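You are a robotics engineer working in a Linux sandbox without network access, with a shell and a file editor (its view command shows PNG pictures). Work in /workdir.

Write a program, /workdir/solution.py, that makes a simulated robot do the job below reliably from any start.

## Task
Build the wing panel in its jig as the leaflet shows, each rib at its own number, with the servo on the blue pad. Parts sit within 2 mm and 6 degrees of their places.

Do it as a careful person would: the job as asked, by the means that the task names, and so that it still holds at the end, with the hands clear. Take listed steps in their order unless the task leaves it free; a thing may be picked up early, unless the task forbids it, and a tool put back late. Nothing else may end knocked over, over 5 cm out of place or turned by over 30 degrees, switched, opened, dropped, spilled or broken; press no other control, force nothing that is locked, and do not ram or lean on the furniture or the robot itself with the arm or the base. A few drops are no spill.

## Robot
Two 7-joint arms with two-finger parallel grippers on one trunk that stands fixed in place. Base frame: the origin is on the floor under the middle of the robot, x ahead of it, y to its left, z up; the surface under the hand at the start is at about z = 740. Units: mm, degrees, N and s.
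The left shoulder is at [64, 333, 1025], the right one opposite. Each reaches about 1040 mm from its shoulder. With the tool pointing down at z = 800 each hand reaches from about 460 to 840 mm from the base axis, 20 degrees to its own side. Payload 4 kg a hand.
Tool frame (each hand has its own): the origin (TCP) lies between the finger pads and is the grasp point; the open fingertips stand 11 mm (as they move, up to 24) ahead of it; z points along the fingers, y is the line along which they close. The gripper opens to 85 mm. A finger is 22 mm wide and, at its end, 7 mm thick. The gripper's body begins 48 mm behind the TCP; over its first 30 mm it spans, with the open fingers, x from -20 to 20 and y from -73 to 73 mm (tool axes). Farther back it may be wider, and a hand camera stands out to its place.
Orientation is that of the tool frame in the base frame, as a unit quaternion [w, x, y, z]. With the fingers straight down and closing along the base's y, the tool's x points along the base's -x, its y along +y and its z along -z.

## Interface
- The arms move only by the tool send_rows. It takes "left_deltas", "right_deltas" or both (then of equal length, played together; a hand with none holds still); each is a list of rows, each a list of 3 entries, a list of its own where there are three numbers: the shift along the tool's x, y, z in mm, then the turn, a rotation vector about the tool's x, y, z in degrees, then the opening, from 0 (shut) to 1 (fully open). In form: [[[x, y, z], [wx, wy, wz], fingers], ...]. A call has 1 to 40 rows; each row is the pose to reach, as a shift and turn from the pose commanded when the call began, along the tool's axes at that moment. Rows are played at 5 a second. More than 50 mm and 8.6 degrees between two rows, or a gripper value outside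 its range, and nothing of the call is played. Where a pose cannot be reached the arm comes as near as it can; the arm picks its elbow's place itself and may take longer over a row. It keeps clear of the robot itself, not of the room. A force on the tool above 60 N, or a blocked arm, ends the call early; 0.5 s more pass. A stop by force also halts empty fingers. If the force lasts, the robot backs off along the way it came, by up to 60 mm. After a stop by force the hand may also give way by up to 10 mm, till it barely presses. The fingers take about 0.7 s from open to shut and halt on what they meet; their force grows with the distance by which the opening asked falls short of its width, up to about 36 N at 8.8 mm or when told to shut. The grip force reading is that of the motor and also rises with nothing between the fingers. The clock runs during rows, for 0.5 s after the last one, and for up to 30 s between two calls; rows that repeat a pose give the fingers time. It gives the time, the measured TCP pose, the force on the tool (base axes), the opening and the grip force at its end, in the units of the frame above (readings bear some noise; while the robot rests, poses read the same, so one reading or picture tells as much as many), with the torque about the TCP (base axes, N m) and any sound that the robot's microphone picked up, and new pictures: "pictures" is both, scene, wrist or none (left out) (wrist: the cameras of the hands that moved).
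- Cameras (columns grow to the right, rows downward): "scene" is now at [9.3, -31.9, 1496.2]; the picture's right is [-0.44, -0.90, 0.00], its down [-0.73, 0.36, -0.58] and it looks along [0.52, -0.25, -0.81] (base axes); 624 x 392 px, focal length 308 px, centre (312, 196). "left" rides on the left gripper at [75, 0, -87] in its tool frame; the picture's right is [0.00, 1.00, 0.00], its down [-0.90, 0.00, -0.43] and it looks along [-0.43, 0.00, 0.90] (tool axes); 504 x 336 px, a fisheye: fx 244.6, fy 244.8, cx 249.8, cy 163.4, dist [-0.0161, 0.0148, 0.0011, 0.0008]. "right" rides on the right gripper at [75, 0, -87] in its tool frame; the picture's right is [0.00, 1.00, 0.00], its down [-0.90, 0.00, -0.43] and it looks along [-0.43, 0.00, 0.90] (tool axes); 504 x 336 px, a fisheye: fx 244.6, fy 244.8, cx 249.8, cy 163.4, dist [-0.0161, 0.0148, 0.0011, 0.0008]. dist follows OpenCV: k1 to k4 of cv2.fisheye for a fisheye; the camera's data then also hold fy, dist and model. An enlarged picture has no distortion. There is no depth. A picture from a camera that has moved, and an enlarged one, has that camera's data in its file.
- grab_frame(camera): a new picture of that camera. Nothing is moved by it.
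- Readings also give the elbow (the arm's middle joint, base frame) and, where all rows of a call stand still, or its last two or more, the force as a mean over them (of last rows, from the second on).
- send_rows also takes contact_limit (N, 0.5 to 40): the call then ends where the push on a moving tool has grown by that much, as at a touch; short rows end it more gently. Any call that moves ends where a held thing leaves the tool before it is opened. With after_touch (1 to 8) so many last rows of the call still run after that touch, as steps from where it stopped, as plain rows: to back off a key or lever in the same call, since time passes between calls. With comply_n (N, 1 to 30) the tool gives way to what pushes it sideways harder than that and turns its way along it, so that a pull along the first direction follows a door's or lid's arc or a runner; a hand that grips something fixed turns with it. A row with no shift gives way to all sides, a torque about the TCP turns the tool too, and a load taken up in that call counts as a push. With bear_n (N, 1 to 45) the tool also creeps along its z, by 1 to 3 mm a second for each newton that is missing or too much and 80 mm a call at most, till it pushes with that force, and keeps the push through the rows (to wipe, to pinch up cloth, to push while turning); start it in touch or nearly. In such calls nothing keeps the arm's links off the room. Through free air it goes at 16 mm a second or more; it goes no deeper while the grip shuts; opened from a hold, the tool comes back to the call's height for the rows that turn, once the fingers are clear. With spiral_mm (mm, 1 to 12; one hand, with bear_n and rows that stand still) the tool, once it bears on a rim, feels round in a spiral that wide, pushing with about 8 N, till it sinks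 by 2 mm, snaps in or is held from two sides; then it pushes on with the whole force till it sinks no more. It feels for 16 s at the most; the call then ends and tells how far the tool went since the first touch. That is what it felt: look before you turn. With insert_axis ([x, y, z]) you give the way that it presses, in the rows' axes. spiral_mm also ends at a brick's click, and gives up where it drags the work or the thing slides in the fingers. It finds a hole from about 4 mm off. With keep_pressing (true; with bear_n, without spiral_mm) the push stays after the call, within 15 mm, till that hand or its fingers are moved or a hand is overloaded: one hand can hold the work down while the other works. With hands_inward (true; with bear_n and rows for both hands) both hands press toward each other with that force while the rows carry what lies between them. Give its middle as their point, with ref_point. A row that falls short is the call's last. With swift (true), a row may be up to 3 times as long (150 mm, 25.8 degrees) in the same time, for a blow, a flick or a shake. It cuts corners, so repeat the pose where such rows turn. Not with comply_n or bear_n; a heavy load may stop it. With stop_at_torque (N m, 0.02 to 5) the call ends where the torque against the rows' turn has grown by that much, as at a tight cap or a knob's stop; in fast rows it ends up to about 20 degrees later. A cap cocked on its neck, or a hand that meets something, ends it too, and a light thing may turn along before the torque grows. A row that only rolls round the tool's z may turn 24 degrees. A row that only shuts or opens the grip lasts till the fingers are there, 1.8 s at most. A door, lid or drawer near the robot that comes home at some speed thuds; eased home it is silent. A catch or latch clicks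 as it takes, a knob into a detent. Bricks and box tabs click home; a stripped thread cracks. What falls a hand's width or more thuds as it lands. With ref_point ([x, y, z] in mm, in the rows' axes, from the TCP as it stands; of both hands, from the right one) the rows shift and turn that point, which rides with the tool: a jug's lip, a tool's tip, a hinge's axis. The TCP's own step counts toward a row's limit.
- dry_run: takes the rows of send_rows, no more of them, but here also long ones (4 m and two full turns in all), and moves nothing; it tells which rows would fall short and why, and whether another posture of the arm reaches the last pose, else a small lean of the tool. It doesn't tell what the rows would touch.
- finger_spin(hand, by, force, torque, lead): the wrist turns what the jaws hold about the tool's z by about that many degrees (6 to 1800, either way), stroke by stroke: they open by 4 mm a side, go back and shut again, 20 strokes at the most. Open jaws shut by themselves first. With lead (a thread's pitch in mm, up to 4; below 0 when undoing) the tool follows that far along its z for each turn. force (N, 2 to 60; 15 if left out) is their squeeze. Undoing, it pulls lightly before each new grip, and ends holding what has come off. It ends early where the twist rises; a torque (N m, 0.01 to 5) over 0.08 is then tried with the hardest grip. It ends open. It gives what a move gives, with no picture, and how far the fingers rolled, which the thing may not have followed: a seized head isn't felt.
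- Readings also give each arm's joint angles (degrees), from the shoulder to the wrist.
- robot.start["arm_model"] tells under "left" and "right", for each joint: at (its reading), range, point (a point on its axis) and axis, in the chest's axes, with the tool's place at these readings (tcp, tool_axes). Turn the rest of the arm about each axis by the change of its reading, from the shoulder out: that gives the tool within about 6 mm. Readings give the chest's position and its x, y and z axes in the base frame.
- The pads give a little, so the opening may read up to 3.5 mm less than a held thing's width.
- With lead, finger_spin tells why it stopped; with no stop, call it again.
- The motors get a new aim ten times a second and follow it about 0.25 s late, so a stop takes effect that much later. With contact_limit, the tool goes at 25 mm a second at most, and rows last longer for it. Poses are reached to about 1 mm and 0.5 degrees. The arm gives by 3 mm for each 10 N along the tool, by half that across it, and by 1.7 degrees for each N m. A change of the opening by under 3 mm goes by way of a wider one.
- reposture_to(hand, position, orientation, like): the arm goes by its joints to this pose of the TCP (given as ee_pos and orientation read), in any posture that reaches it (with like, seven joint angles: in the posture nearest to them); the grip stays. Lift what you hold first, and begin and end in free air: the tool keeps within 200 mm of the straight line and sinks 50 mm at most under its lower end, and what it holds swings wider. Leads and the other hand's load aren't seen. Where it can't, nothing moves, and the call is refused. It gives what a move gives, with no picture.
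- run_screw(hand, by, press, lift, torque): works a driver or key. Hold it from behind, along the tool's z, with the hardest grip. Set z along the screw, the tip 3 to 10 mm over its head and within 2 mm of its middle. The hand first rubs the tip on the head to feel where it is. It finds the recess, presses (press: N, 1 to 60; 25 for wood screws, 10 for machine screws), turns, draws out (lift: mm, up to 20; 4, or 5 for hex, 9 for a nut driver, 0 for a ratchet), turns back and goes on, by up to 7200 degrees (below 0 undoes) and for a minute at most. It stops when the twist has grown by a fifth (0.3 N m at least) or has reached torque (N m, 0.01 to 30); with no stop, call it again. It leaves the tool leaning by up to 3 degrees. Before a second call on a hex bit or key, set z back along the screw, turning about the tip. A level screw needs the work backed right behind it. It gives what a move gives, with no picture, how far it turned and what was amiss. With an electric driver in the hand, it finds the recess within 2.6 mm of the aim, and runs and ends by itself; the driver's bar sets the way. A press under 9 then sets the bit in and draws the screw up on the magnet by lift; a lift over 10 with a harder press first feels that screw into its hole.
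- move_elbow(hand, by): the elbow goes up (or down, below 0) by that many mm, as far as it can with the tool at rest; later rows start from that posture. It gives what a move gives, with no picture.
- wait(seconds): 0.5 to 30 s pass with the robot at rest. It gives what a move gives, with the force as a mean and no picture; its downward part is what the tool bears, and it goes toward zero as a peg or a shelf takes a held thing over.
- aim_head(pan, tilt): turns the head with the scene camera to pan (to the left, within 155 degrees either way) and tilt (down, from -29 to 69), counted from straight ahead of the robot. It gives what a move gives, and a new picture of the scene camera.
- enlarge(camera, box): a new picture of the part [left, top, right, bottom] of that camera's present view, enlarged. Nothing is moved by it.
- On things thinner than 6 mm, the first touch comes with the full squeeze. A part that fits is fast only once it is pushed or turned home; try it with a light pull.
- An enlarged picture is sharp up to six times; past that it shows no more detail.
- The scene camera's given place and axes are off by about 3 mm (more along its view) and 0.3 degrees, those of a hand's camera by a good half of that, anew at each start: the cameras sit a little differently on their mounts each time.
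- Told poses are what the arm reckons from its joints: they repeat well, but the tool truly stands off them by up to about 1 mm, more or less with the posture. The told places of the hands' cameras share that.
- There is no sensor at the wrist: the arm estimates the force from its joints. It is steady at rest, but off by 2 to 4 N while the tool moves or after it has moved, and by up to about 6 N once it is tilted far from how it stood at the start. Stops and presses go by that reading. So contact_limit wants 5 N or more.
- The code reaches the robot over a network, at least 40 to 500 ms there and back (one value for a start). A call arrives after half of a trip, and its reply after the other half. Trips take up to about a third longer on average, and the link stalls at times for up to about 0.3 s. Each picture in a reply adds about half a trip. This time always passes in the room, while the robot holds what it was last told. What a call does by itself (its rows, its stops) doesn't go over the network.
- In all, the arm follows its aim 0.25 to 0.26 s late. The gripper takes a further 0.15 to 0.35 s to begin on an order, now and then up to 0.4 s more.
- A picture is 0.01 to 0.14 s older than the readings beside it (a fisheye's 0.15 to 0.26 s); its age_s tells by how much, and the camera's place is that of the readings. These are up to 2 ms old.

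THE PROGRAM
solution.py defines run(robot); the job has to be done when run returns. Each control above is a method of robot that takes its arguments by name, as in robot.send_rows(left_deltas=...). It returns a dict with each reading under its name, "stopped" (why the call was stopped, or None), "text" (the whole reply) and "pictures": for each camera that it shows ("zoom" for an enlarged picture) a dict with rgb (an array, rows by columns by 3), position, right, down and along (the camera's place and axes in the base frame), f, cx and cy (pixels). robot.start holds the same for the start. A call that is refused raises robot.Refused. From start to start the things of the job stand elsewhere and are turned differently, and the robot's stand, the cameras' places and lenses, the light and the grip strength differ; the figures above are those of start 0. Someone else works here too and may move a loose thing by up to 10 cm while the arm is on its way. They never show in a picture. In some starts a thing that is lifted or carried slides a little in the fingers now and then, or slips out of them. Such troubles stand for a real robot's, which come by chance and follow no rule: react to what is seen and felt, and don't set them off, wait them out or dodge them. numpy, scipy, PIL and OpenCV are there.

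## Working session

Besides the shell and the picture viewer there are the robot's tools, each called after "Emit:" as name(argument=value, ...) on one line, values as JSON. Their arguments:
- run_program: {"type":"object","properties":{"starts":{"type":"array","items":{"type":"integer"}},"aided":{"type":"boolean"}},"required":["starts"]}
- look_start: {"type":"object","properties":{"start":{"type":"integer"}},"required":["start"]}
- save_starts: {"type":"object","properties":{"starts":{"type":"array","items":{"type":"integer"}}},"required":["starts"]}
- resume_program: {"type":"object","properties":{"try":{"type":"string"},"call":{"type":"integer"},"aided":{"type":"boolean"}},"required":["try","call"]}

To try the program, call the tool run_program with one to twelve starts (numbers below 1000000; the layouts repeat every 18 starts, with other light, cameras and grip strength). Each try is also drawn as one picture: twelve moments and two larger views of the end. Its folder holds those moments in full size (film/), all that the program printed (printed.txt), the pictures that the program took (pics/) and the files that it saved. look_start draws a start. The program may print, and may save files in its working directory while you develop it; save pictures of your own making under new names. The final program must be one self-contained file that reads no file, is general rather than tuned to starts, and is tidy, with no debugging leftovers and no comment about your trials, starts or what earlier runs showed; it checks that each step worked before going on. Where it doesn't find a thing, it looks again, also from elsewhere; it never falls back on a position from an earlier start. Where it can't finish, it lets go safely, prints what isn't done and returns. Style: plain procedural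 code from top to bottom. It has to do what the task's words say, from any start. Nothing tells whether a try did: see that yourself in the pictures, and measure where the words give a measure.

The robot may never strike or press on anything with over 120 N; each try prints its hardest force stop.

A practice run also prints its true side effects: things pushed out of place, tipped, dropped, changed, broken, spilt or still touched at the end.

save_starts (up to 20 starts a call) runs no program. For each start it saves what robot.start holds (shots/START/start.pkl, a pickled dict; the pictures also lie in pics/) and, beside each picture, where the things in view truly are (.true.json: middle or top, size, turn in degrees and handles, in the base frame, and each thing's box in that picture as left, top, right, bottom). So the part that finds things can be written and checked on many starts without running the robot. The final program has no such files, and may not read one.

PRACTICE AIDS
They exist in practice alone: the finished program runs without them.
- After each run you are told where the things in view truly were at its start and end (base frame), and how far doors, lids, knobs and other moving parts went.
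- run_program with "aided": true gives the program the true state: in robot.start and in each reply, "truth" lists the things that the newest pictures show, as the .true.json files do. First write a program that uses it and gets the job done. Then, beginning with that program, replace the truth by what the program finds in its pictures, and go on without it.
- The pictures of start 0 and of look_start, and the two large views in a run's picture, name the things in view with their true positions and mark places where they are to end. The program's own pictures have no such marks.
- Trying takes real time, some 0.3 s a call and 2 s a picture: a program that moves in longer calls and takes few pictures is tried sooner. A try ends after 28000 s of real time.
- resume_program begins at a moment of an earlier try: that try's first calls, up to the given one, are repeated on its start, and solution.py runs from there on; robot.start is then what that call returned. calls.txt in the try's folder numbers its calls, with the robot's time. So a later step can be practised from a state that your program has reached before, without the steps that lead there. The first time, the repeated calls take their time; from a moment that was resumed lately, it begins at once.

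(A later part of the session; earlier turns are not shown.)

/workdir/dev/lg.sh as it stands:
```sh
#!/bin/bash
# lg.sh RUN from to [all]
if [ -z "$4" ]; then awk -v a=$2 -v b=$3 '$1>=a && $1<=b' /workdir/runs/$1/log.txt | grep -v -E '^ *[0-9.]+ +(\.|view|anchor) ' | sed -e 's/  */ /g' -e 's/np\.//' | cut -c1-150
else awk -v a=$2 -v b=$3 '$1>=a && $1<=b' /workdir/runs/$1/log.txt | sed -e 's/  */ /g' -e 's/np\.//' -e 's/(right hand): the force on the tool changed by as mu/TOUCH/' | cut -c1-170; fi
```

Emit:
run_program(starts=[66,67,68,69,70,71,72,73,74,75])

```text
start 66: the program ran to its end; ended at 2015 s after 1068 calls; force stops 0; side effects: none; picture: runs/018_start66/film.png
truly, at the start (base frame, mm): leading edge strip middle [440.0, -562.0, 765.0], turned -180.0 degrees; dark comb spar middle [440.0, -593.0, 767.0], turned 180.0 degrees; red comb spar middle [441.0, -847.0, 744.0], turned 169.0 degrees; trailing edge strip middle [440.0, -658.0, 763.0], turned -180.0 degrees; carbon spar middle [440.0, -694.0, 763.0], turned 180.0 degrees; spruce stringer middle [440.0, -723.0, 763.0], turned 180.0 degrees; spruce stringer middle [440.0, -752.0, 763.0], turned 180.0 degrees; wing rib middle [522.0, -25.0, 767.0], turned -90.0 degrees; wing rib middle [522.0, 55.0, 767.0], turned -90.0 degrees; wing rib middle [522.0, -65.0, 767.0], turned -90.0 degrees; wing rib middle [522.0, 15.0, 767.0], turned -90.0 degrees; wing rib middle [338.0, 35.0, 767.0], turned -90.0 degrees; wing rib middle [338.0, -45.0, 767.0], turned -90.0 degrees; wing rib middle [338.0, 75.0, 767.0], turned -90.0 degrees; wing rib middle [338.0, -85.0, 767.0], turned -90.0 degrees; wing rib middle [338.0, -5.0, 767.0], turned -90.0 degrees
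truly, at the end (base frame, mm): leading edge strip middle [374.0, -330.0, 781.0], turned -90.0 degrees; dark comb spar middle [420.0, -330.0, 783.0], turned -90.0 degrees; red comb spar middle [472.0, -330.0, 781.0], turned -90.0 degrees; trailing edge strip middle [534.0, -330.0, 779.0], turned -99.0 degrees; carbon spar middle [421.0, -330.0, 795.0], turned -90.0 degrees; spruce stringer middle [398.0, -330.0, 793.0], turned -90.0 degrees; spruce stringer middle [445.0, -330.0, 795.0], turned -90.0 degrees; wing rib middle [464.0, -178.0, 787.0], turned -90.0 degrees; wing rib middle [461.0, -216.0, 787.0], turned -90.0 degrees; wing rib middle [458.0, -254.0, 787.0], turned -90.0 degrees; wing rib middle [455.0, -292.0, 787.0], turned -90.0 degrees; wing rib middle [452.0, -330.0, 787.0], turned -90.0 degrees; wing rib middle [449.0, -368.0, 787.0], turned -90.0 degrees; wing rib middle [446.0, -406.0, 787.0], turned -90.0 degrees; wing rib middle [443.0, -444.0, 787.0], turned -90.0 degrees; wing rib middle [440.0, -483.0, 787.0], turned -90.0 degrees
leading edge: it slipped out of the fingers
rib 2: it slipped out of the fingers
rib 2: it has moved
rib 4: it slipped out of the fingers
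rib 6: it slipped out of the fingers
rib 9: it slipped out of the fingers
servo: it slipped out of the fingers
front stringer: it slipped out of the fingers
The wing panel is built.

start 67: the program ran to its end; ended at 1444 s after 834 calls; force stops 0; side effects: none; picture: runs/018_start67/film.png
truly, at the start (base frame, mm): leading edge strip middle [540.0, -612.0, 765.0], turned -180.0 degrees; dark comb spar middle [540.0, -643.0, 767.0], turned -180.0 degrees; red comb spar middle [540.0, -672.0, 765.0], turned -180.0 degrees; trailing edge strip middle [540.0, -708.0, 763.0], turned -180.0 degrees; carbon spar middle [540.0, -744.0, 763.0], turned -180.0 degrees; spruce stringer middle [540.0, -773.0, 763.0], turned -180.0 degrees; spruce stringer middle [574.0, -880.0, 742.0], turned 4.0 degrees; wing rib middle [622.0, -75.0, 767.0], turned -90.0 degrees; wing rib middle [622.0, 5.0, 767.0], turned -90.0 degrees; wing rib middle [622.0, -115.0, 767.0], turned -90.0 degrees; wing rib middle [622.0, -35.0, 767.0], turned -90.0 degrees; wing rib middle [438.0, -15.0, 767.0], turned -90.0 degrees; wing rib middle [438.0, -95.0, 767.0], turned -90.0 degrees; wing rib middle [438.0, 25.0, 767.0], turned -90.0 degrees; wing rib middle [438.0, -135.0, 767.0], turned -90.0 degrees; wing rib middle [438.0, -55.0, 767.0], turned -90.0 degrees
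truly, at the end (base frame, mm): leading edge strip middle [474.0, -380.0, 781.0], turned -90.0 degrees; dark comb spar middle [521.0, -379.0, 783.0], turned -90.0 degrees; red comb spar middle [573.0, -379.0, 781.0], turned 90.0 degrees; trailing edge strip middle [635.0, -380.0, 779.0], turned -99.0 degrees; carbon spar middle [521.0, -380.0, 795.0], turned -90.0 degrees; spruce stringer middle [498.0, -379.0, 793.0], turned -90.0 degrees; spruce stringer middle [545.0, -380.0, 795.0], turned -90.0 degrees; wing rib middle [564.0, -227.0, 787.0], turned -90.0 degrees; wing rib middle [561.0, -265.0, 787.0], turned -90.0 degrees; wing rib middle [558.0, -303.0, 787.0], turned -90.0 degrees; wing rib middle [555.0, -342.0, 787.0], turned -90.0 degrees; wing rib middle [552.0, -379.0, 787.0], turned -90.0 degrees; wing rib middle [549.0, -417.0, 787.0], turned -90.0 degrees; wing rib middle [546.0, -455.0, 787.0], turned -90.0 degrees; wing rib middle [543.0, -494.0, 787.0], turned -90.0 degrees; wing rib middle [540.0, -532.0, 787.0], turned -90.0 degrees
red comb: it slipped out of the fingers
rib 4: it slipped out of the fingers
rib 6: it slipped out of the fingers
servo: it slipped out of the fingers
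The wing panel is built.

start 68: the program ran to its end; ended at 1500 s after 656 calls; force stops 0; side effects: none; picture: runs/018_start68/film.png
truly, at the start (base frame, mm): leading edge strip middle [440.0, -462.0, 765.0], turned -180.0 degrees; dark comb spar middle [486.0, -718.0, 747.0], turned -6.0 degrees; red comb spar middle [440.0, -522.0, 765.0], turned -180.0 degrees; trailing edge strip middle [440.0, -558.0, 763.0], turned -180.0 degrees; carbon spar middle [440.0, -594.0, 763.0], turned -180.0 degrees; spruce stringer middle [440.0, -623.0, 763.0], turned -180.0 degrees; spruce stringer middle [440.0, -652.0, 763.0], turned -180.0 degrees; wing rib middle [522.0, 75.0, 767.0], turned -90.0 degrees; wing rib middle [522.0, 155.0, 767.0], turned -90.0 degrees; wing rib middle [522.0, 35.0, 767.0], turned -90.0 degrees; wing rib middle [522.0, 115.0, 767.0], turned -90.0 degrees; wing rib middle [338.0, 135.0, 767.0], turned -90.0 degrees; wing rib middle [338.0, 55.0, 767.0], turned -90.0 degrees; wing rib middle [338.0, 175.0, 767.0], turned -90.0 degrees; wing rib middle [338.0, 15.0, 767.0], turned -90.0 degrees; wing rib middle [338.0, 95.0, 767.0], turned -90.0 degrees
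truly, at the end (base frame, mm): leading edge strip middle [374.0, -230.0, 781.0], turned -90.0 degrees; dark comb spar middle [420.0, -229.0, 783.0], turned 90.0 degrees; red comb spar middle [472.0, -229.0, 781.0], turned -90.0 degrees; trailing edge strip middle [534.0, -229.0, 779.0], turned -99.0 degrees; carbon spar middle [440.0, -594.0, 763.0], turned -180.0 degrees; spruce stringer middle [440.0, -623.0, 763.0], turned -180.0 degrees; spruce stringer middle [440.0, -652.0, 763.0], turned -180.0 degrees; wing rib middle [463.0, -77.0, 787.0], turned -90.0 degrees; wing rib middle [460.0, -115.0, 787.0], turned -90.0 degrees; wing rib middle [457.0, -153.0, 787.0], turned -90.0 degrees; wing rib middle [523.0, 127.0, 757.0], turned 89.0 degrees; wing rib middle [338.0, 135.0, 767.0], turned -90.0 degrees; wing rib middle [338.0, 55.0, 767.0], turned -90.0 degrees; wing rib middle [338.0, 175.0, 767.0], turned -90.0 degrees; wing rib middle [338.0, 15.0, 767.0], turned -90.0 degrees; wing rib middle [338.0, 95.0, 767.0], turned -90.0 degrees
rib 3: it slipped out of the fingers
rib 3: it slipped out of the fingers
rib 4: it slipped out of the fingers
rib 4: it has moved
rib 4: the fingers met something
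rib 4: it has moved
rib 4: it has moved
rib 4: it has moved
rib 4: it has moved
rib 4: it has moved
rib 4: it has moved
rib 4: it has moved
Not done, out of place: rib 4, rib 5, rib 6, rib 7, rib 8, rib 9, servo, carbon spar, front stringer, rear stringer

start 69: the program ran to its end; ended at 1790 s after 908 calls; force stops 0; side effects: none; picture: runs/018_start69/film.png
truly, at the start (base frame, mm): leading edge strip middle [640.0, -562.0, 765.0], turned -180.0 degrees; dark comb spar middle [640.0, -593.0, 767.0], turned 180.0 degrees; red comb spar middle [640.0, -622.0, 765.0], turned 180.0 degrees; trailing edge strip middle [640.0, -658.0, 763.0], turned -180.0 degrees; carbon spar middle [640.0, -694.0, 763.0], turned 180.0 degrees; spruce stringer middle [647.0, -809.0, 742.0], turned -7.0 degrees; spruce stringer middle [640.0, -752.0, 763.0], turned 180.0 degrees; wing rib middle [722.0, -25.0, 767.0], turned -90.0 degrees; wing rib middle [722.0, 55.0, 767.0], turned -90.0 degrees; wing rib middle [722.0, -65.0, 767.0], turned -90.0 degrees; wing rib middle [722.0, 15.0, 767.0], turned -90.0 degrees; wing rib middle [538.0, 35.0, 767.0], turned -90.0 degrees; wing rib middle [538.0, -45.0, 767.0], turned -90.0 degrees; wing rib middle [538.0, 75.0, 767.0], turned -90.0 degrees; wing rib middle [538.0, -85.0, 767.0], turned -90.0 degrees; wing rib middle [538.0, -5.0, 767.0], turned -90.0 degrees
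truly, at the end (base frame, mm): leading edge strip middle [574.0, -330.0, 781.0], turned -90.0 degrees; dark comb spar middle [620.0, -330.0, 783.0], turned -90.0 degrees; red comb spar middle [672.0, -330.0, 781.0], turned -90.0 degrees; trailing edge strip middle [735.0, -330.0, 779.0], turned -99.0 degrees; carbon spar middle [620.0, -330.0, 795.0], turned -90.0 degrees; spruce stringer middle [597.0, -330.0, 793.0], turned 90.0 degrees; spruce stringer middle [644.0, -330.0, 795.0], turned -90.0 degrees; wing rib middle [663.0, -178.0, 787.0], turned -90.0 degrees; wing rib middle [660.0, -216.0, 787.0], turned -90.0 degrees; wing rib middle [657.0, -254.0, 787.0], turned -90.0 degrees; wing rib middle [654.0, -292.0, 787.0], turned -90.0 degrees; wing rib middle [651.0, -330.0, 787.0], turned -90.0 degrees; wing rib middle [648.0, -368.0, 787.0], turned -90.0 degrees; wing rib middle [645.0, -406.0, 787.0], turned -90.0 degrees; wing rib middle [642.0, -444.0, 787.0], turned -91.0 degrees; wing rib middle [639.0, -482.0, 787.0], turned -90.0 degrees
rib 5: it slipped out of the fingers
rib 5: it slipped out of the fingers
rib 5: it slipped out of the fingers
servo: it slipped out of the fingers
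rear stringer: it slipped out of the fingers
The wing panel is built.

start 70: the program ran to its end; ended at 2877 s after 1352 calls; force stops 0; side effects: none; picture: runs/018_start70/film.png
truly, at the start (base frame, mm): leading edge strip middle [540.0, -512.0, 765.0], turned -180.0 degrees; dark comb spar middle [633.0, -757.0, 747.0], turned 15.0 degrees; red comb spar middle [540.0, -572.0, 765.0], turned 180.0 degrees; trailing edge strip middle [540.0, -608.0, 763.0], turned -180.0 degrees; carbon spar middle [540.0, -644.0, 763.0], turned 180.0 degrees; spruce stringer middle [540.0, -673.0, 763.0], turned 180.0 degrees; spruce stringer middle [540.0, -702.0, 763.0], turned 180.0 degrees; wing rib middle [622.0, 25.0, 767.0], turned -90.0 degrees; wing rib middle [622.0, 105.0, 767.0], turned -90.0 degrees; wing rib middle [622.0, -15.0, 767.0], turned -90.0 degrees; wing rib middle [622.0, 65.0, 767.0], turned -90.0 degrees; wing rib middle [438.0, 85.0, 767.0], turned -90.0 degrees; wing rib middle [438.0, 5.0, 767.0], turned -90.0 degrees; wing rib middle [438.0, 125.0, 767.0], turned -90.0 degrees; wing rib middle [438.0, -35.0, 767.0], turned -90.0 degrees; wing rib middle [438.0, 45.0, 767.0], turned -90.0 degrees
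truly, at the end (base frame, mm): leading edge strip middle [474.0, -280.0, 781.0], turned -90.0 degrees; dark comb spar middle [520.0, -280.0, 783.0], turned 90.0 degrees; red comb spar middle [572.0, -280.0, 781.0], turned -90.0 degrees; trailing edge strip middle [635.0, -280.0, 779.0], turned -99.0 degrees; carbon spar middle [520.0, -280.0, 795.0], turned -90.0 degrees; spruce stringer middle [497.0, -280.0, 793.0], turned -90.0 degrees; spruce stringer middle [544.0, -280.0, 795.0], turned -90.0 degrees; wing rib middle [563.0, -128.0, 787.0], turned -90.0 degrees; wing rib middle [560.0, -166.0, 787.0], turned -90.0 degrees; wing rib middle [557.0, -204.0, 787.0], turned -90.0 degrees; wing rib middle [555.0, -242.0, 787.0], turned -90.0 degrees; wing rib middle [552.0, -280.0, 787.0], turned -90.0 degrees; wing rib middle [549.0, -318.0, 787.0], turned -90.0 degrees; wing rib middle [546.0, -356.0, 787.0], turned -90.0 degrees; wing rib middle [543.0, -394.0, 787.0], turned -90.0 degrees; wing rib middle [540.0, -432.0, 787.0], turned -90.0 degrees
rib 4: it slipped out of the fingers
rib 4: it has moved
rib 4: it has moved
rib 4: it has moved
rib 4: it has moved
rib 4: it has moved
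rib 4: it has moved
rib 6: it slipped out of the fingers
rib 8: it slipped out of the fingers
servo: it slipped out of the fingers
carbon spar: it slipped out of the fingers
front stringer: it slipped out of the fingers
dark comb: it has moved
The wing panel is built.

start 71: the program ran to its end; ended at 1643 s after 853 calls; force stops 0; side effects: none; picture: runs/018_start71/film.png
truly, at the start (base frame, mm): leading edge strip middle [540.0, -512.0, 765.0], turned -180.0 degrees; dark comb spar middle [540.0, -543.0, 767.0], turned -180.0 degrees; red comb spar middle [540.0, -572.0, 765.0], turned -180.0 degrees; trailing edge strip middle [540.0, -608.0, 763.0], turned -180.0 degrees; carbon spar middle [631.0, -669.0, 751.0], turned 10.0 degrees; spruce stringer middle [544.0, -821.0, 742.0], turned -22.0 degrees; spruce stringer middle [540.0, -702.0, 763.0], turned -180.0 degrees; wing rib middle [622.0, 25.0, 767.0], turned -90.0 degrees; wing rib middle [622.0, 105.0, 767.0], turned -90.0 degrees; wing rib middle [622.0, -15.0, 767.0], turned -90.0 degrees; wing rib middle [622.0, 65.0, 767.0], turned -90.0 degrees; wing rib middle [438.0, 85.0, 767.0], turned -90.0 degrees; wing rib middle [438.0, 5.0, 767.0], turned -90.0 degrees; wing rib middle [438.0, 125.0, 767.0], turned -90.0 degrees; wing rib middle [438.0, -35.0, 767.0], turned -90.0 degrees; wing rib middle [438.0, 45.0, 767.0], turned -90.0 degrees
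truly, at the end (base frame, mm): leading edge strip middle [474.0, -279.0, 781.0], turned -90.0 degrees; dark comb spar middle [520.0, -279.0, 783.0], turned -90.0 degrees; red comb spar middle [572.0, -279.0, 781.0], turned -90.0 degrees; trailing edge strip middle [635.0, -280.0, 779.0], turned -99.0 degrees; carbon spar middle [520.0, -279.0, 795.0], turned 90.0 degrees; spruce stringer middle [497.0, -280.0, 793.0], turned 90.0 degrees; spruce stringer middle [544.0, -280.0, 795.0], turned -90.0 degrees; wing rib middle [563.0, -127.0, 787.0], turned -90.0 degrees; wing rib middle [560.0, -165.0, 787.0], turned -90.0 degrees; wing rib middle [557.0, -203.0, 787.0], turned -90.0 degrees; wing rib middle [554.0, -241.0, 787.0], turned -90.0 degrees; wing rib middle [551.0, -279.0, 787.0], turned -90.0 degrees; wing rib middle [548.0, -317.0, 787.0], turned -90.0 degrees; wing rib middle [545.0, -355.0, 787.0], turned -90.0 degrees; wing rib middle [542.0, -393.0, 787.0], turned -90.0 degrees; wing rib middle [539.0, -432.0, 787.0], turned -90.0 degrees
rib 2: it slipped out of the fingers
rib 5: it slipped out of the fingers
servo: it slipped out of the fingers
front stringer: it slipped out of the fingers
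The wing panel is built.

start 72: the program ran to its end; ended at 1641 s after 921 calls; force stops 0; side effects: none; picture: runs/018_start72/film.png
truly, at the start (base frame, mm): leading edge strip middle [540.0, -512.0, 765.0], turned -180.0 degrees; dark comb spar middle [540.0, -543.0, 767.0], turned 180.0 degrees; red comb spar middle [540.0, -572.0, 765.0], turned 180.0 degrees; trailing edge strip middle [540.0, -608.0, 763.0], turned -180.0 degrees; carbon spar middle [540.0, -644.0, 763.0], turned 180.0 degrees; spruce stringer middle [540.0, -673.0, 763.0], turned 180.0 degrees; spruce stringer middle [540.0, -702.0, 763.0], turned 180.0 degrees; wing rib middle [622.0, 25.0, 767.0], turned -90.0 degrees; wing rib middle [622.0, 105.0, 767.0], turned -90.0 degrees; wing rib middle [622.0, -15.0, 767.0], turned -90.0 degrees; wing rib middle [622.0, 65.0, 767.0], turned -90.0 degrees; wing rib middle [438.0, 85.0, 767.0], turned -90.0 degrees; wing rib middle [438.0, 5.0, 767.0], turned -90.0 degrees; wing rib middle [438.0, 125.0, 767.0], turned -90.0 degrees; wing rib middle [438.0, -35.0, 767.0], turned -90.0 degrees; wing rib middle [438.0, 45.0, 767.0], turned -90.0 degrees
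truly, at the end (base frame, mm): leading edge strip middle [474.0, -280.0, 781.0], turned -90.0 degrees; dark comb spar middle [520.0, -280.0, 783.0], turned -90.0 degrees; red comb spar middle [572.0, -280.0, 781.0], turned 90.0 degrees; trailing edge strip middle [635.0, -280.0, 779.0], turned -99.0 degrees; carbon spar middle [520.0, -280.0, 795.0], turned -90.0 degrees; spruce stringer middle [497.0, -280.0, 793.0], turned -90.0 degrees; spruce stringer middle [545.0, -280.0, 795.0], turned -90.0 degrees; wing rib middle [563.0, -128.0, 787.0], turned -90.0 degrees; wing rib middle [560.0, -166.0, 787.0], turned -90.0 degrees; wing rib middle [557.0, -204.0, 787.0], turned -90.0 degrees; wing rib middle [554.0, -242.0, 787.0], turned -90.0 degrees; wing rib middle [551.0, -280.0, 787.0], turned -90.0 degrees; wing rib middle [548.0, -318.0, 787.0], turned -90.0 degrees; wing rib middle [545.0, -356.0, 787.0], turned -90.0 degrees; wing rib middle [542.0, -394.0, 787.0], turned -90.0 degrees; wing rib middle [539.0, -432.0, 787.0], turned -90.0 degrees
red comb: it slipped out of the fingers
leading edge: it slipped out of the fingers
rib 2: it slipped out of the fingers
servo: it slipped out of the fingers
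front stringer: it slipped out of the fingers
rear stringer: it slipped out of the fingers
The wing panel is built.

start 73: the program ran to its end; ended at 2523 s after 1195 calls; force stops 0; side effects: none; picture: runs/018_start73/film.png
truly, at the start (base frame, mm): leading edge strip middle [540.0, -562.0, 765.0], turned -180.0 degrees; dark comb spar middle [344.0, -495.0, 747.0], turned 89.0 degrees; red comb spar middle [540.0, -622.0, 765.0], turned -180.0 degrees; trailing edge strip middle [540.0, -658.0, 763.0], turned -180.0 degrees; carbon spar middle [503.0, -696.0, 751.0], turned 5.0 degrees; spruce stringer middle [650.0, -827.0, 742.0], turned 178.0 degrees; spruce stringer middle [540.0, -752.0, 763.0], turned -180.0 degrees; wing rib middle [622.0, -25.0, 767.0], turned -90.0 degrees; wing rib middle [622.0, 55.0, 767.0], turned -90.0 degrees; wing rib middle [622.0, -65.0, 767.0], turned -90.0 degrees; wing rib middle [622.0, 15.0, 767.0], turned -90.0 degrees; wing rib middle [438.0, 35.0, 767.0], turned -90.0 degrees; wing rib middle [438.0, -45.0, 767.0], turned -90.0 degrees; wing rib middle [438.0, 75.0, 767.0], turned -90.0 degrees; wing rib middle [438.0, -85.0, 767.0], turned -90.0 degrees; wing rib middle [438.0, -5.0, 767.0], turned -90.0 degrees
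truly, at the end (base frame, mm): leading edge strip middle [474.0, -330.0, 781.0], turned -90.0 degrees; dark comb spar middle [520.0, -329.0, 783.0], turned -90.0 degrees; red comb spar middle [572.0, -329.0, 781.0], turned -90.0 degrees; trailing edge strip middle [634.0, -330.0, 779.0], turned -99.0 degrees; carbon spar middle [520.0, -328.0, 795.0], turned 90.0 degrees; spruce stringer middle [497.0, -330.0, 793.0], turned 90.0 degrees; spruce stringer middle [544.0, -330.0, 795.0], turned -90.0 degrees; wing rib middle [564.0, -177.0, 787.0], turned -90.0 degrees; wing rib middle [560.0, -215.0, 787.0], turned -90.0 degrees; wing rib middle [557.0, -253.0, 787.0], turned -90.0 degrees; wing rib middle [554.0, -291.0, 787.0], turned -90.0 degrees; wing rib middle [551.0, -329.0, 787.0], turned -90.0 degrees; wing rib middle [548.0, -367.0, 787.0], turned -90.0 degrees; wing rib middle [545.0, -405.0, 787.0], turned -90.0 degrees; wing rib middle [542.0, -444.0, 787.0], turned -90.0 degrees; wing rib middle [539.0, -481.0, 787.0], turned -90.0 degrees
rib 2: it slipped out of the fingers
rib 6: it slipped out of the fingers
rib 9: it slipped out of the fingers
servo: it slipped out of the fingers
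front stringer: it slipped out of the fingers
rear stringer: it slipped out of the fingers
The wing panel is built.

start 74: the program ran to its end; ended at 1748 s after 922 calls; force stops 0; side effects: none; picture: runs/018_start74/film.png
truly, at the start (base frame, mm): leading edge strip middle [540.0, -562.0, 765.0], turned -180.0 degrees; dark comb spar middle [540.0, -593.0, 767.0], turned 180.0 degrees; red comb spar middle [540.0, -622.0, 765.0], turned 180.0 degrees; trailing edge strip middle [540.0, -658.0, 763.0], turned -180.0 degrees; carbon spar middle [540.0, -694.0, 763.0], turned 180.0 degrees; spruce stringer middle [568.0, -856.0, 742.0], turned 1.0 degrees; spruce stringer middle [540.0, -752.0, 763.0], turned 180.0 degrees; wing rib middle [622.0, -25.0, 767.0], turned -90.0 degrees; wing rib middle [622.0, 55.0, 767.0], turned -90.0 degrees; wing rib middle [622.0, -65.0, 767.0], turned -90.0 degrees; wing rib middle [622.0, 15.0, 767.0], turned -90.0 degrees; wing rib middle [438.0, 35.0, 767.0], turned -90.0 degrees; wing rib middle [438.0, -45.0, 767.0], turned -90.0 degrees; wing rib middle [438.0, 75.0, 767.0], turned -90.0 degrees; wing rib middle [438.0, -85.0, 767.0], turned -90.0 degrees; wing rib middle [438.0, -5.0, 767.0], turned -90.0 degrees
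truly, at the end (base frame, mm): leading edge strip middle [473.0, -330.0, 781.0], turned -90.0 degrees; dark comb spar middle [520.0, -330.0, 783.0], turned -90.0 degrees; red comb spar middle [572.0, -330.0, 781.0], turned -90.0 degrees; trailing edge strip middle [634.0, -330.0, 779.0], turned -99.0 degrees; carbon spar middle [520.0, -329.0, 795.0], turned -90.0 degrees; spruce stringer middle [497.0, -329.0, 793.0], turned 90.0 degrees; spruce stringer middle [544.0, -330.0, 795.0], turned -90.0 degrees; wing rib middle [563.0, -178.0, 787.0], turned -90.0 degrees; wing rib middle [560.0, -216.0, 787.0], turned -90.0 degrees; wing rib middle [557.0, -254.0, 787.0], turned -90.0 degrees; wing rib middle [554.0, -292.0, 787.0], turned -90.0 degrees; wing rib middle [551.0, -330.0, 787.0], turned -90.0 degrees; wing rib middle [548.0, -368.0, 787.0], turned -90.0 degrees; wing rib middle [545.0, -406.0, 787.0], turned -90.0 degrees; wing rib middle [542.0, -443.0, 787.0], turned -90.0 degrees; wing rib middle [539.0, -482.0, 787.0], turned -90.0 degrees
rib 3: it slipped out of the fingers
rib 3: it slipped out of the fingers
servo: it slipped out of the fingers
carbon spar: it slipped out of the fingers
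front stringer: it slipped out of the fingers
front stringer: it slipped out of the fingers
The wing panel is built.

start 75: the program ran to its end; ended at 1329 s after 782 calls; force stops 0; side effects: none; picture: runs/018_start75/film.png
truly, at the start (base frame, mm): leading edge strip middle [540.0, -612.0, 765.0], turned -180.0 degrees; dark comb spar middle [540.0, -643.0, 767.0], turned -180.0 degrees; red comb spar middle [540.0, -672.0, 765.0], turned -180.0 degrees; trailing edge strip middle [540.0, -708.0, 763.0], turned -180.0 degrees; carbon spar middle [540.0, -744.0, 763.0], turned -180.0 degrees; spruce stringer middle [540.0, -773.0, 763.0], turned -180.0 degrees; spruce stringer middle [540.0, -802.0, 763.0], turned -180.0 degrees; wing rib middle [622.0, -75.0, 767.0], turned -90.0 degrees; wing rib middle [622.0, 5.0, 767.0], turned -90.0 degrees; wing rib middle [622.0, -115.0, 767.0], turned -90.0 degrees; wing rib middle [622.0, -35.0, 767.0], turned -90.0 degrees; wing rib middle [438.0, -15.0, 767.0], turned -90.0 degrees; wing rib middle [438.0, -95.0, 767.0], turned -90.0 degrees; wing rib middle [438.0, 25.0, 767.0], turned -90.0 degrees; wing rib middle [438.0, -135.0, 767.0], turned -90.0 degrees; wing rib middle [438.0, -55.0, 767.0], turned -90.0 degrees
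truly, at the end (base frame, mm): leading edge strip middle [473.0, -380.0, 781.0], turned -90.0 degrees; dark comb spar middle [520.0, -380.0, 783.0], turned -90.0 degrees; red comb spar middle [572.0, -380.0, 781.0], turned -90.0 degrees; trailing edge strip middle [635.0, -380.0, 779.0], turned -99.0 degrees; carbon spar middle [520.0, -379.0, 795.0], turned -90.0 degrees; spruce stringer middle [497.0, -380.0, 793.0], turned -90.0 degrees; spruce stringer middle [544.0, -379.0, 795.0], turned -90.0 degrees; wing rib middle [563.0, -228.0, 787.0], turned -90.0 degrees; wing rib middle [560.0, -266.0, 787.0], turned -90.0 degrees; wing rib middle [557.0, -304.0, 787.0], turned -90.0 degrees; wing rib middle [554.0, -342.0, 787.0], turned -90.0 degrees; wing rib middle [551.0, -380.0, 787.0], turned -90.0 degrees; wing rib middle [548.0, -418.0, 787.0], turned -90.0 degrees; wing rib middle [545.0, -456.0, 787.0], turned -90.0 degrees; wing rib middle [542.0, -494.0, 787.0], turned -90.0 degrees; wing rib middle [539.0, -532.0, 787.0], turned -90.0 degrees
red comb: it slipped out of the fingers
rib 5: it slipped out of the fingers
rib 7: it slipped out of the fingers
The wing panel is built.
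```

```bash
cd /workdir; grep -n -E "SETBACK|INJECT" runs/018_start68/log.txt | head -20; dev/lg.sh 018_start68 680 1050 | grep -v -E "confirm (rib [^4]|dark|red|lead|trail|servo)|ends|jig now|INSPECT" | head -60; echo; dev/lg.sh 018_start70 500 1400 | grep -E "rib 4|SETB|TURN|DRAG" | grep -v INSPECTED | head -60
```

```text
409: 521.9 INJECT rib 3 [ 58.5 139.1  53.4] y0.0 p0.0 r-0
412: 525.5 SETBACK in check_hold it slipped out of the fingers
471: 613.6 SETBACK in check_hold it slipped out of the fingers
568: 750.7 SETBACK in check_hold it slipped out of the fingers
607: 802.4 SETBACK in locate it has moved
672: 917.4 SETBACK in take the fingers met something
721: 986.7 SETBACK in locate it has moved
764:1050.2 SETBACK in locate it has moved
823:1157.8 SETBACK in locate it has moved
864:1225.1 SETBACK in locate it has moved
904:1283.9 SETBACK in locate it has moved
945:1342.8 SETBACK in locate it has moved
989:1409.0 SETBACK in locate it has moved
 690.3 grasp rib 3 ('cost 2.6 open 7.5 w 3.0', False, array([-6. , -0. , -1.4]), 'h-1 s14')
 709.5 held 0.80 148 err [-0.28 0.91 33.6 -0.62 -0.11 -0.06] tip [-6. -0.2 -1.7] chg 0.8
 712.2 held 0.84 146 err [ 0.42 -0.33 15.79 -0.42 0.03 0.09] tip [-5.9 -0.1 -1.6] chg 0.5
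 717.0 held 0.76 131 err [ 0.38 0.23 -0.45 -0.6 -0.22 0.23] tip [-5.7 -0.4 -1.5] chg 0.4
 717.0 LOWER rib 3 True
 721.1 SEAT rib 3 True [-0.15 0.73 -0.15 -1.12 0.04 -0.13] True
 721.1 ===== rib 4
 736.1 confirm rib 4 True 0.78/1.00 208 [ 99.8 345.1 0.5] y0.2 p-0.0 r-0 
 736.1 grasp rib 4 ('cost 0.7 open 15.0 w 3.0', False, array([-8., -0., -1.]), 'h-0 s0')
 750.7 SETBACK in check_hold it slipped out of the fingers
 779.1 SEARCH rib 4 [100.3 344.7 54.1] y0.1 p0.1 r0
 802.4 identify [282. 442.7 -16.5] y0.4 p-0.0 r0 -> rib 4 0.83 0.86/0.54 [332.1 443.3 -16.5] y-179.3 p0.0 r-0
 802.4 SEARCHED rib 4 True [332.1 443.3 -16.5] y-179.3 p0.0 r-0
 802.4 ===== rib 4
 802.4 confirm rib 4 False 0.84/0.53 104 [332.1 443.3 -16.5] y-179.3 p0.0 r-0 
 802.4 SETBACK in locate it has moved
 840.1 SEARCH rib 4 [332.1 443.3 -16.5] y-179.3 p0.0 r-0
 880.0 identify [103.1 349.5 -3. ] y3.0 p-3.7 r2 -> rib 4 0.64 0.73/1.00 [101.6 355.4 -12.2] y2.9 p-4.9 r-149
 880.0 SEARCHED rib 4 True [101.6 355.4 -12.2] y2.9 p-4.9 r-149
 880.0 ===== rib 4
 898.6 confirm rib 4 True 0.78/1.00 216 [100.9 356.7 -11.5] y3.1 p-5.2 r-141 
 898.6 grasp rib 4 ('cost 19.1 open 15.1 w 3.0', True, array([-8. , -0. , 0.5]), 'h1 s39')
 917.4 SETBACK in take the fingers met something
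 946.0 SEARCH rib 4 [100.9 356.7 -11.5] y3.1 p-5.2 r-141
 986.7 identify [277.2 220.2 36.1] y-168.0 p35.3 r96 -> rib 4 0.53 0.59/0.69 [286.7 213.3 33.5] y-171.3 p41.9 r54
 986.7 identify [299. 163.2 6.9] y113.8 p29.5 r-88 -> rib 4 0.58 0.67/0.72 [295.2 179. 20.3] y112.2 p35.4 r-172
 986.7 SEARCHED rib 4 True [295.2 179. 20.3] y112.2 p35.4 r-172
 986.7 ===== rib 4
 986.7 confirm rib 4 False 0.63/0.79 195 [295.2 179. 20.3] y112.2 p35.4 r-172 
 986.7 SETBACK in locate it has moved
1027.2 SEARCH rib 4 [295.2 179. 20.3] y112.2 p35.4 r-172

 574.3 ===== rib 4
 590.0 confirm rib 4 True 0.69/1.00 206 [102. 345. 0.5] y0.0 p0.0 r-0 
 590.0 grasp rib 4 ('cost 0.6 open 15.0 w 3.0', False, array([-8., -0., -1.]), 'h-0 s0')
 606.8 INJECT rib 4 [ 64.2 174.3 53.3] y-0.0 p0.0 r-0
 610.8 SETBACK in check_hold it slipped out of the fingers
 630.5 SEARCH rib 4 [ 64.2 174.6 53.3] y-0.0 p0.2 r0
 653.3 identify [298.6 136.9 18. ] y109.2 p29.1 r-75 -> rib 4 0.73 0.81/1.00 [298. 135.9 23.5] y110.1 p29.8 r103
 653.3 SEARCHED rib 4 True [298. 135.9 23.5] y110.1 p29.8 r103
 653.3 ===== rib 4
 653.3 confirm rib 4 False 0.64/0.88 111 [298. 135.9 23.5] y110.1 p29.8 r103 
 653.3 SETBACK in locate it has moved
 680.8 SEARCH rib 4 [298. 135.9 23.5] y110.1 p29.8 r103
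 717.9 identify [289.7 128.8 24.1] y-140.7 p26.2 r82 -> rib 4 0.48 0.55/0.67 [307.8 147.2 9.5] y-144.0 p28.5 r90
 737.6 identify [282.6 -64.7 13.6] y132.0 p20.3 r-5 -> rib 4 0.28 0.34/0.61 [286.6 -64.5 6. ] y133.9 p20.1 r-39
 737.6 identify [302.6 152.1 14.4] y54.7 p-20.9 r-81 -> rib 4 0.76 0.88/0.54 [318. 165.7 5.7] y-117.7 p26.5 r-160
 737.6 SEARCHED rib 4 True [318. 165.7 5.7] y-117.7 p26.5 r-160
 737.6 ===== rib 4
 737.6 confirm rib 4 False 0.68/0.63 66 [318. 165.7 5.7] y-117.7 p26.5 r-160 
 737.6 SETBACK in locate it has moved
 778.3 SEARCH rib 4 [318. 165.7 5.7] y-117.7 p26.5 r-160
 814.2 identify [293.4 137.5 14.6] y122.7 p33.2 r-85 -> rib 4 0.36 0.43/0.61 [289.6 151.8 23.7] y113.3 p35.2 r-101
 833.9 identify [292.2 -41.8 18.1] y131.4 p24.3 r18 -> rib 4 0.29 0.38/0.45 [292.2 -40.5 18. ] y-64.2 p-31.3 r-44
 833.9 identify [298.6 148.7 19.6] y56.3 p-19.3 r-71 -> rib 4 0.77 0.82/1.00 [295.7 139.9 28.3] y-120.0 p17.9 r30
 833.9 SEARCHED rib 4 True [295.7 139.9 28.3] y-120.0 p17.9 r30
 833.9 ===== rib 4
 833.9 confirm rib 4 False 0.75/1.00 116 [295.7 139.9 28.3] y-120.0 p17.9 r30 
 833.9 SETBACK in locate it has moved
 870.5 SEARCH rib 4 [295.7 139.9 28.3] y-120.0 p17.9 r30
 893.0 identify [311.7 134.5 5.3] y-128.8 p25.9 r-92 -> rib 4 0.32 0.42/0.60 [316.3 139.4 1.7] y51.6 p-28.9 r-179
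 893.0 identify [296.9 163.2 10. ] y80.4 p-5.6 r-3 -> rib 4 0.36 0.42/0.67 [298. 159.4 9.7] y80.9 p-7.6 r-37
 893.0 identify [312.7 141.7 -0.5] y69.4 p-18.7 r-92 -> rib 4 0.37 0.44/0.66 [313.3 143.6 -2.4] y66.5 p-17.2 r97
 893.0 identify [297.8 147.9 16.9] y116.3 p33.1 r100 -> rib 4 0.65 0.73/0.96 [293.1 142.9 18.2] y-66.1 p-36.4 r-104
 893.0 SEARCHED rib 4 True [293.1 142.9 18.2] y-66.1 p-36.4 r-104
 893.0 ===== rib 4
 893.0 confirm rib 4 False 0.64/0.83 105 [293.1 142.9 18.2] y-66.1 p-36.4 r-104 
 893.0 SETBACK in locate it has moved
 936.1 SEARCH rib 4 [293.1 142.9 18.2] y-66.1 p-36.4 r-104
 958.6 identify [297.7 142.4 11.7] y52.5 p-23.5 r-19 -> rib 4 0.37 0.43/0.65 [291.4 133. 17.2] y-121.5 p27.2 r49
 958.6 identify [312.5 143. -1.2] y67.9 p-18.9 r-103 -> rib 4 0.35 0.43/0.66 [312.7 142.8 -2. ] y67.2 p-16.2 r95
 958.6 identify [297.7 139.9 18.9] y-54.9 p-34.5 r82 -> rib 4 0.74 0.81/1.00 [297.2 135.4 23.2] y-53.1 p-37.9 r79
 958.6 SEARCHED rib 4 True [297.2 135.4 23.2] y-53.1 p-37.9 r79
 958.6 ===== rib 4
 958.6 confirm rib 4 False 0.55/0.75 76 [297.2 135.4 23.2] y-53.1 p-37.9 r79 
 958.6 SETBACK in locate it has moved
 997.0 SEARCH rib 4 [297.2 135.4 23.2] y-53.1 p-37.9 r79
1019.6 identify [315.6 141.1 3.1] y110.8 p21.0 r101 -> rib 4 0.48 0.55/0.76 [311.8 136. 3. ] y-69.4 p-19.5 r-99
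1019.6 identify [309. 151.8 3.8] y56.4 p-18.4 r-3 -> rib 4 0.37 0.44/0.67 [310.6 155.8 3. ] y55.3 p-19.5 r-82
1044.9 identify [293.4 145.3 19.5] y-147.2 p22.1 r79 -> rib 4 0.51 0.58/0.63 [300.4 143.2 16.5] y-142.8 p30.3 r-93
1064.3 identify [289.5 -66.1 12.6] y131.8 p17.8 r-73 -> rib 4 0.32 0.39/0.68 [295.5 -89.5 2.3] y131.2 p17.7 r-61
1064.3 SEARCHED rib 4 True [300.4 143.2 16.5] y-142.8 p30.3 r-93
1064.3 ===== rib 4
1064.3 confirm rib 4 False 0.39/0.68 593 [300.4 143.2 16.5] y-142.8 p30.3 r-93 
1064.3 SETBACK in locate it has moved
1092.5 SEARCH rib 4 [300.4 143.2 16.5] y-142.8 p30.3 r-93
1130.3 identify [ 64.4 174.1 26.5] y-0.1 p-0.8 r1 -> rib 4 0.62 0.67/1.00 [ 64.5 174.1 26.7] y-0.1 p-0.9 r1
1130.3 SEARCHED rib 4 True [ 64.5 174.1 26.7] y-0.1 p-0.9 r1
1130.3 ===== rib 4
1143.9 confirm rib 4 True 0.71/1.00 215 [ 64.2 174.1 26.5] y-0.0 p-0.6 r1 
1143.9 grasp rib 4 ('cost 0.7 open 11.1 w 3.0', False, array([-8., -0., -1.]), 'h-0 s1')
1171.6 LOWER rib 4 True
```

```bash
cd /workdir && dev/lg.sh 018_start68 750 803 all | grep -E "view|SEARCH|identify" | tr '\n' ';' | cut -c1-900; echo; dev/lg.sh 018_start70 610 654 all | grep -E "view|SEARCH|identify" | tr '\n' ';' | cut -c1-900; echo; dev/lg.sh 018_start68 880 920 all; cat dev/show.py
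```

```text
 754.9 view 174 right ; 761.8 view 175 right ; 771.0 view 176 right ; 775.0 view 177 right ; 779.1 view 178 right ; 779.1 SEARCH rib 4 [100.3 344.7 54.1] y0.1 p0.1 r0; 784.3 view 179 right ; 793.9 view 180 right ; 797.9 view 181 right ; 802.4 view 182 right ; 802.4 identify [282. 442.7 -16.5] y0.4 p-0.0 r0 -> rib 4 0.83 0.86/0.54 [332.1 443.3 -16.5] y-179.3 p0.0 r-0; 802.4 SEARCHED rib 4 True [332.1 443.3 -16.5] y-179.3 p0.0 r-0;

 614.3 view 137 right ; 617.4 view 138 right ; 622.0 view 139 right ; 626.2 view 140 right ; 630.5 view 141 right ; 630.5 SEARCH rib 4 [ 64.2 174.6 53.3] y-0.0 p0.2 r0; 635.3 view 142 right ; 644.8 view 143 right ; 649.0 view 144 right ; 653.3 view 145 right ; 653.3 identify [298.6 136.9 18. ] y109.2 p29.1 r-75 -> rib 4 0.73 0.81/1.00 [298. 135.9 23.5] y110.1 p29.8 r103; 653.3 SEARCHED rib 4 True [298. 135.9 23.5] y110.1 p29.8 r103;

 880.0 . r 10 [103.1 353.1 101.7] h90 s10 res [ 0.3 -0.2 -0.2 0. 0.2 -0.1] F [-1.3, -0.3, 0.1] gap 84.8 
 880.0 view 194 right 
 880.0 view 195 right zoom
 880.0 identify [103.1 349.5 -3. ] y3.0 p-3.7 r2 -> rib 4 0.64 0.73/1.00 [101.6 355.4 -12.2] y2.9 p-4.9 r-149
 880.0 SEARCHED rib 4 True [101.6 355.4 -12.2] y2.9 p-4.9 r-149
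 880.0 ===== rib 4
 891.6 . r 9 [102. 281.3 94.8] h90 s40 res [-0. 0.2 0.2 -0.2 -0.2 0.3] F [-0.5, -1.4, 0.6] gap 84.8 
 893.1 . r 4 [102. 281.3 48.6] h90 s40 res [-0. -0.4 -0.4 0.1 -0. -0.2] F [0.0, 0.8, 1.0] gap 84.8 
 893.1 view 196 right 
 893.1 anchor 0.00 0
 895.0 . r 4 [102. 281.2 94.8] h90 s40 res [ 0.3 0.3 0.2 0.1 -0.2 -0.2] F [-1.6, -0.4, 1.2] gap 84.8 
 897.3 . r 8 [101.7 337.7 94.7] h90 s0 res [-0. 0.1 0.1 -0. 0. 0.2] F [-0.9, -1.1, -0.2] gap 84.8 
 898.6 . r 3 [101.7 337.7 82. ] h90 s0 res [-0.1 -0.3 0.2 -0. 0. 0.2] F [0.3, -0.8, 0.1] gap 84.8 
 898.6 view 197 right 
 898.6 anchor 0.00 0
 898.6 confirm rib 4 True 0.78/1.00 216 [100.9 356.7 -11.5] y3.1 p-5.2 r-141 
 898.6 grasp rib 4 ('cost 19.1 open 15.1 w 3.0', True, array([-8. , -0. , 0.5]), 'h1 s39')
 902.9 . r 3 [101.6 337.6 94.7] h90 s0 res [-0.5 -0.3 0.2 0.1 -0.1 0.1] F [0.3, -0.5, -0.2] gap 84.8 
 907.5 . r 19 [100.1 313.6 94.7] h1 s39 res [ 0.3 0.4 0.2 -0.1 -0. 0.2] F [-0.1, 0.1, 1.9] gap 15.1 
 909.0 . r 4 [100.1 313.5 42.3] h1 s39 res [-0.3 0. -0. 0. 0.1 -0.3] F [-1.0, -1.0, 0.8] gap 15.1 
 909.0 view 198 right 
 910.8 . r 4 [ 97.9 327.3 26.5] h1 s39 res [-0.2 0.3 0.2 0. 0.1 -0.3] F [-0.9, 0.0, 2.2] gap 15.1 
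 914.2 . r 14 [ 95.4 342.3 3.9] h1 s39 res [ 0.5 -3.7 5.9 -0. 0.1 0.2] F [-1.9, -0.7, 0.7] gap 15.1 row 13 TOUCH
 915.7 . r 4 [ 96. 338.6 9.8] h1 s39 res [ 0.2 -0.2 0. -0. -0. 0. ] F [-1.8, -0.5, 1.3] gap 15.1 
 917.4 . r 5 [100.9 310.5 44.7] h1 s39 res [-0.1 -0.1 0.2 -0. -0. 0. ] F [-0.3, 1.3, 0.5] gap 15.1 
 917.4 SETBACK in take the fingers met something
 917.4 INSPECT
 918.9 . r 4 [100.8 310.5 94.7] h1 s39 res [ 0.2 -0.4 -0.7 -0. -0. 0. ] F [-0.3, 0.4, 0.5] gap 15.1 
exec(open('/workdir/dev/off.py').read())
run,cols=sys.argv[1],int(sys.argv[2]); ns=[]
for a in sys.argv[3:]:
    ns+= list(range(int(a.split('-')[0]),int(a.split('-')[1])+1)) if '-' in a else [int(a)]
grid_save([bgr(load_view(run,n)) for n in ns],cols)
```

```bash
cd /workdir && python3 dev/show.py 018_start68 3 179-182 196 197 && cp v/m.png v/a.png && python3 dev/show.py 018_start70 2 142-145 && cp v/m.png v/b.png
```

```text
(no output)
```

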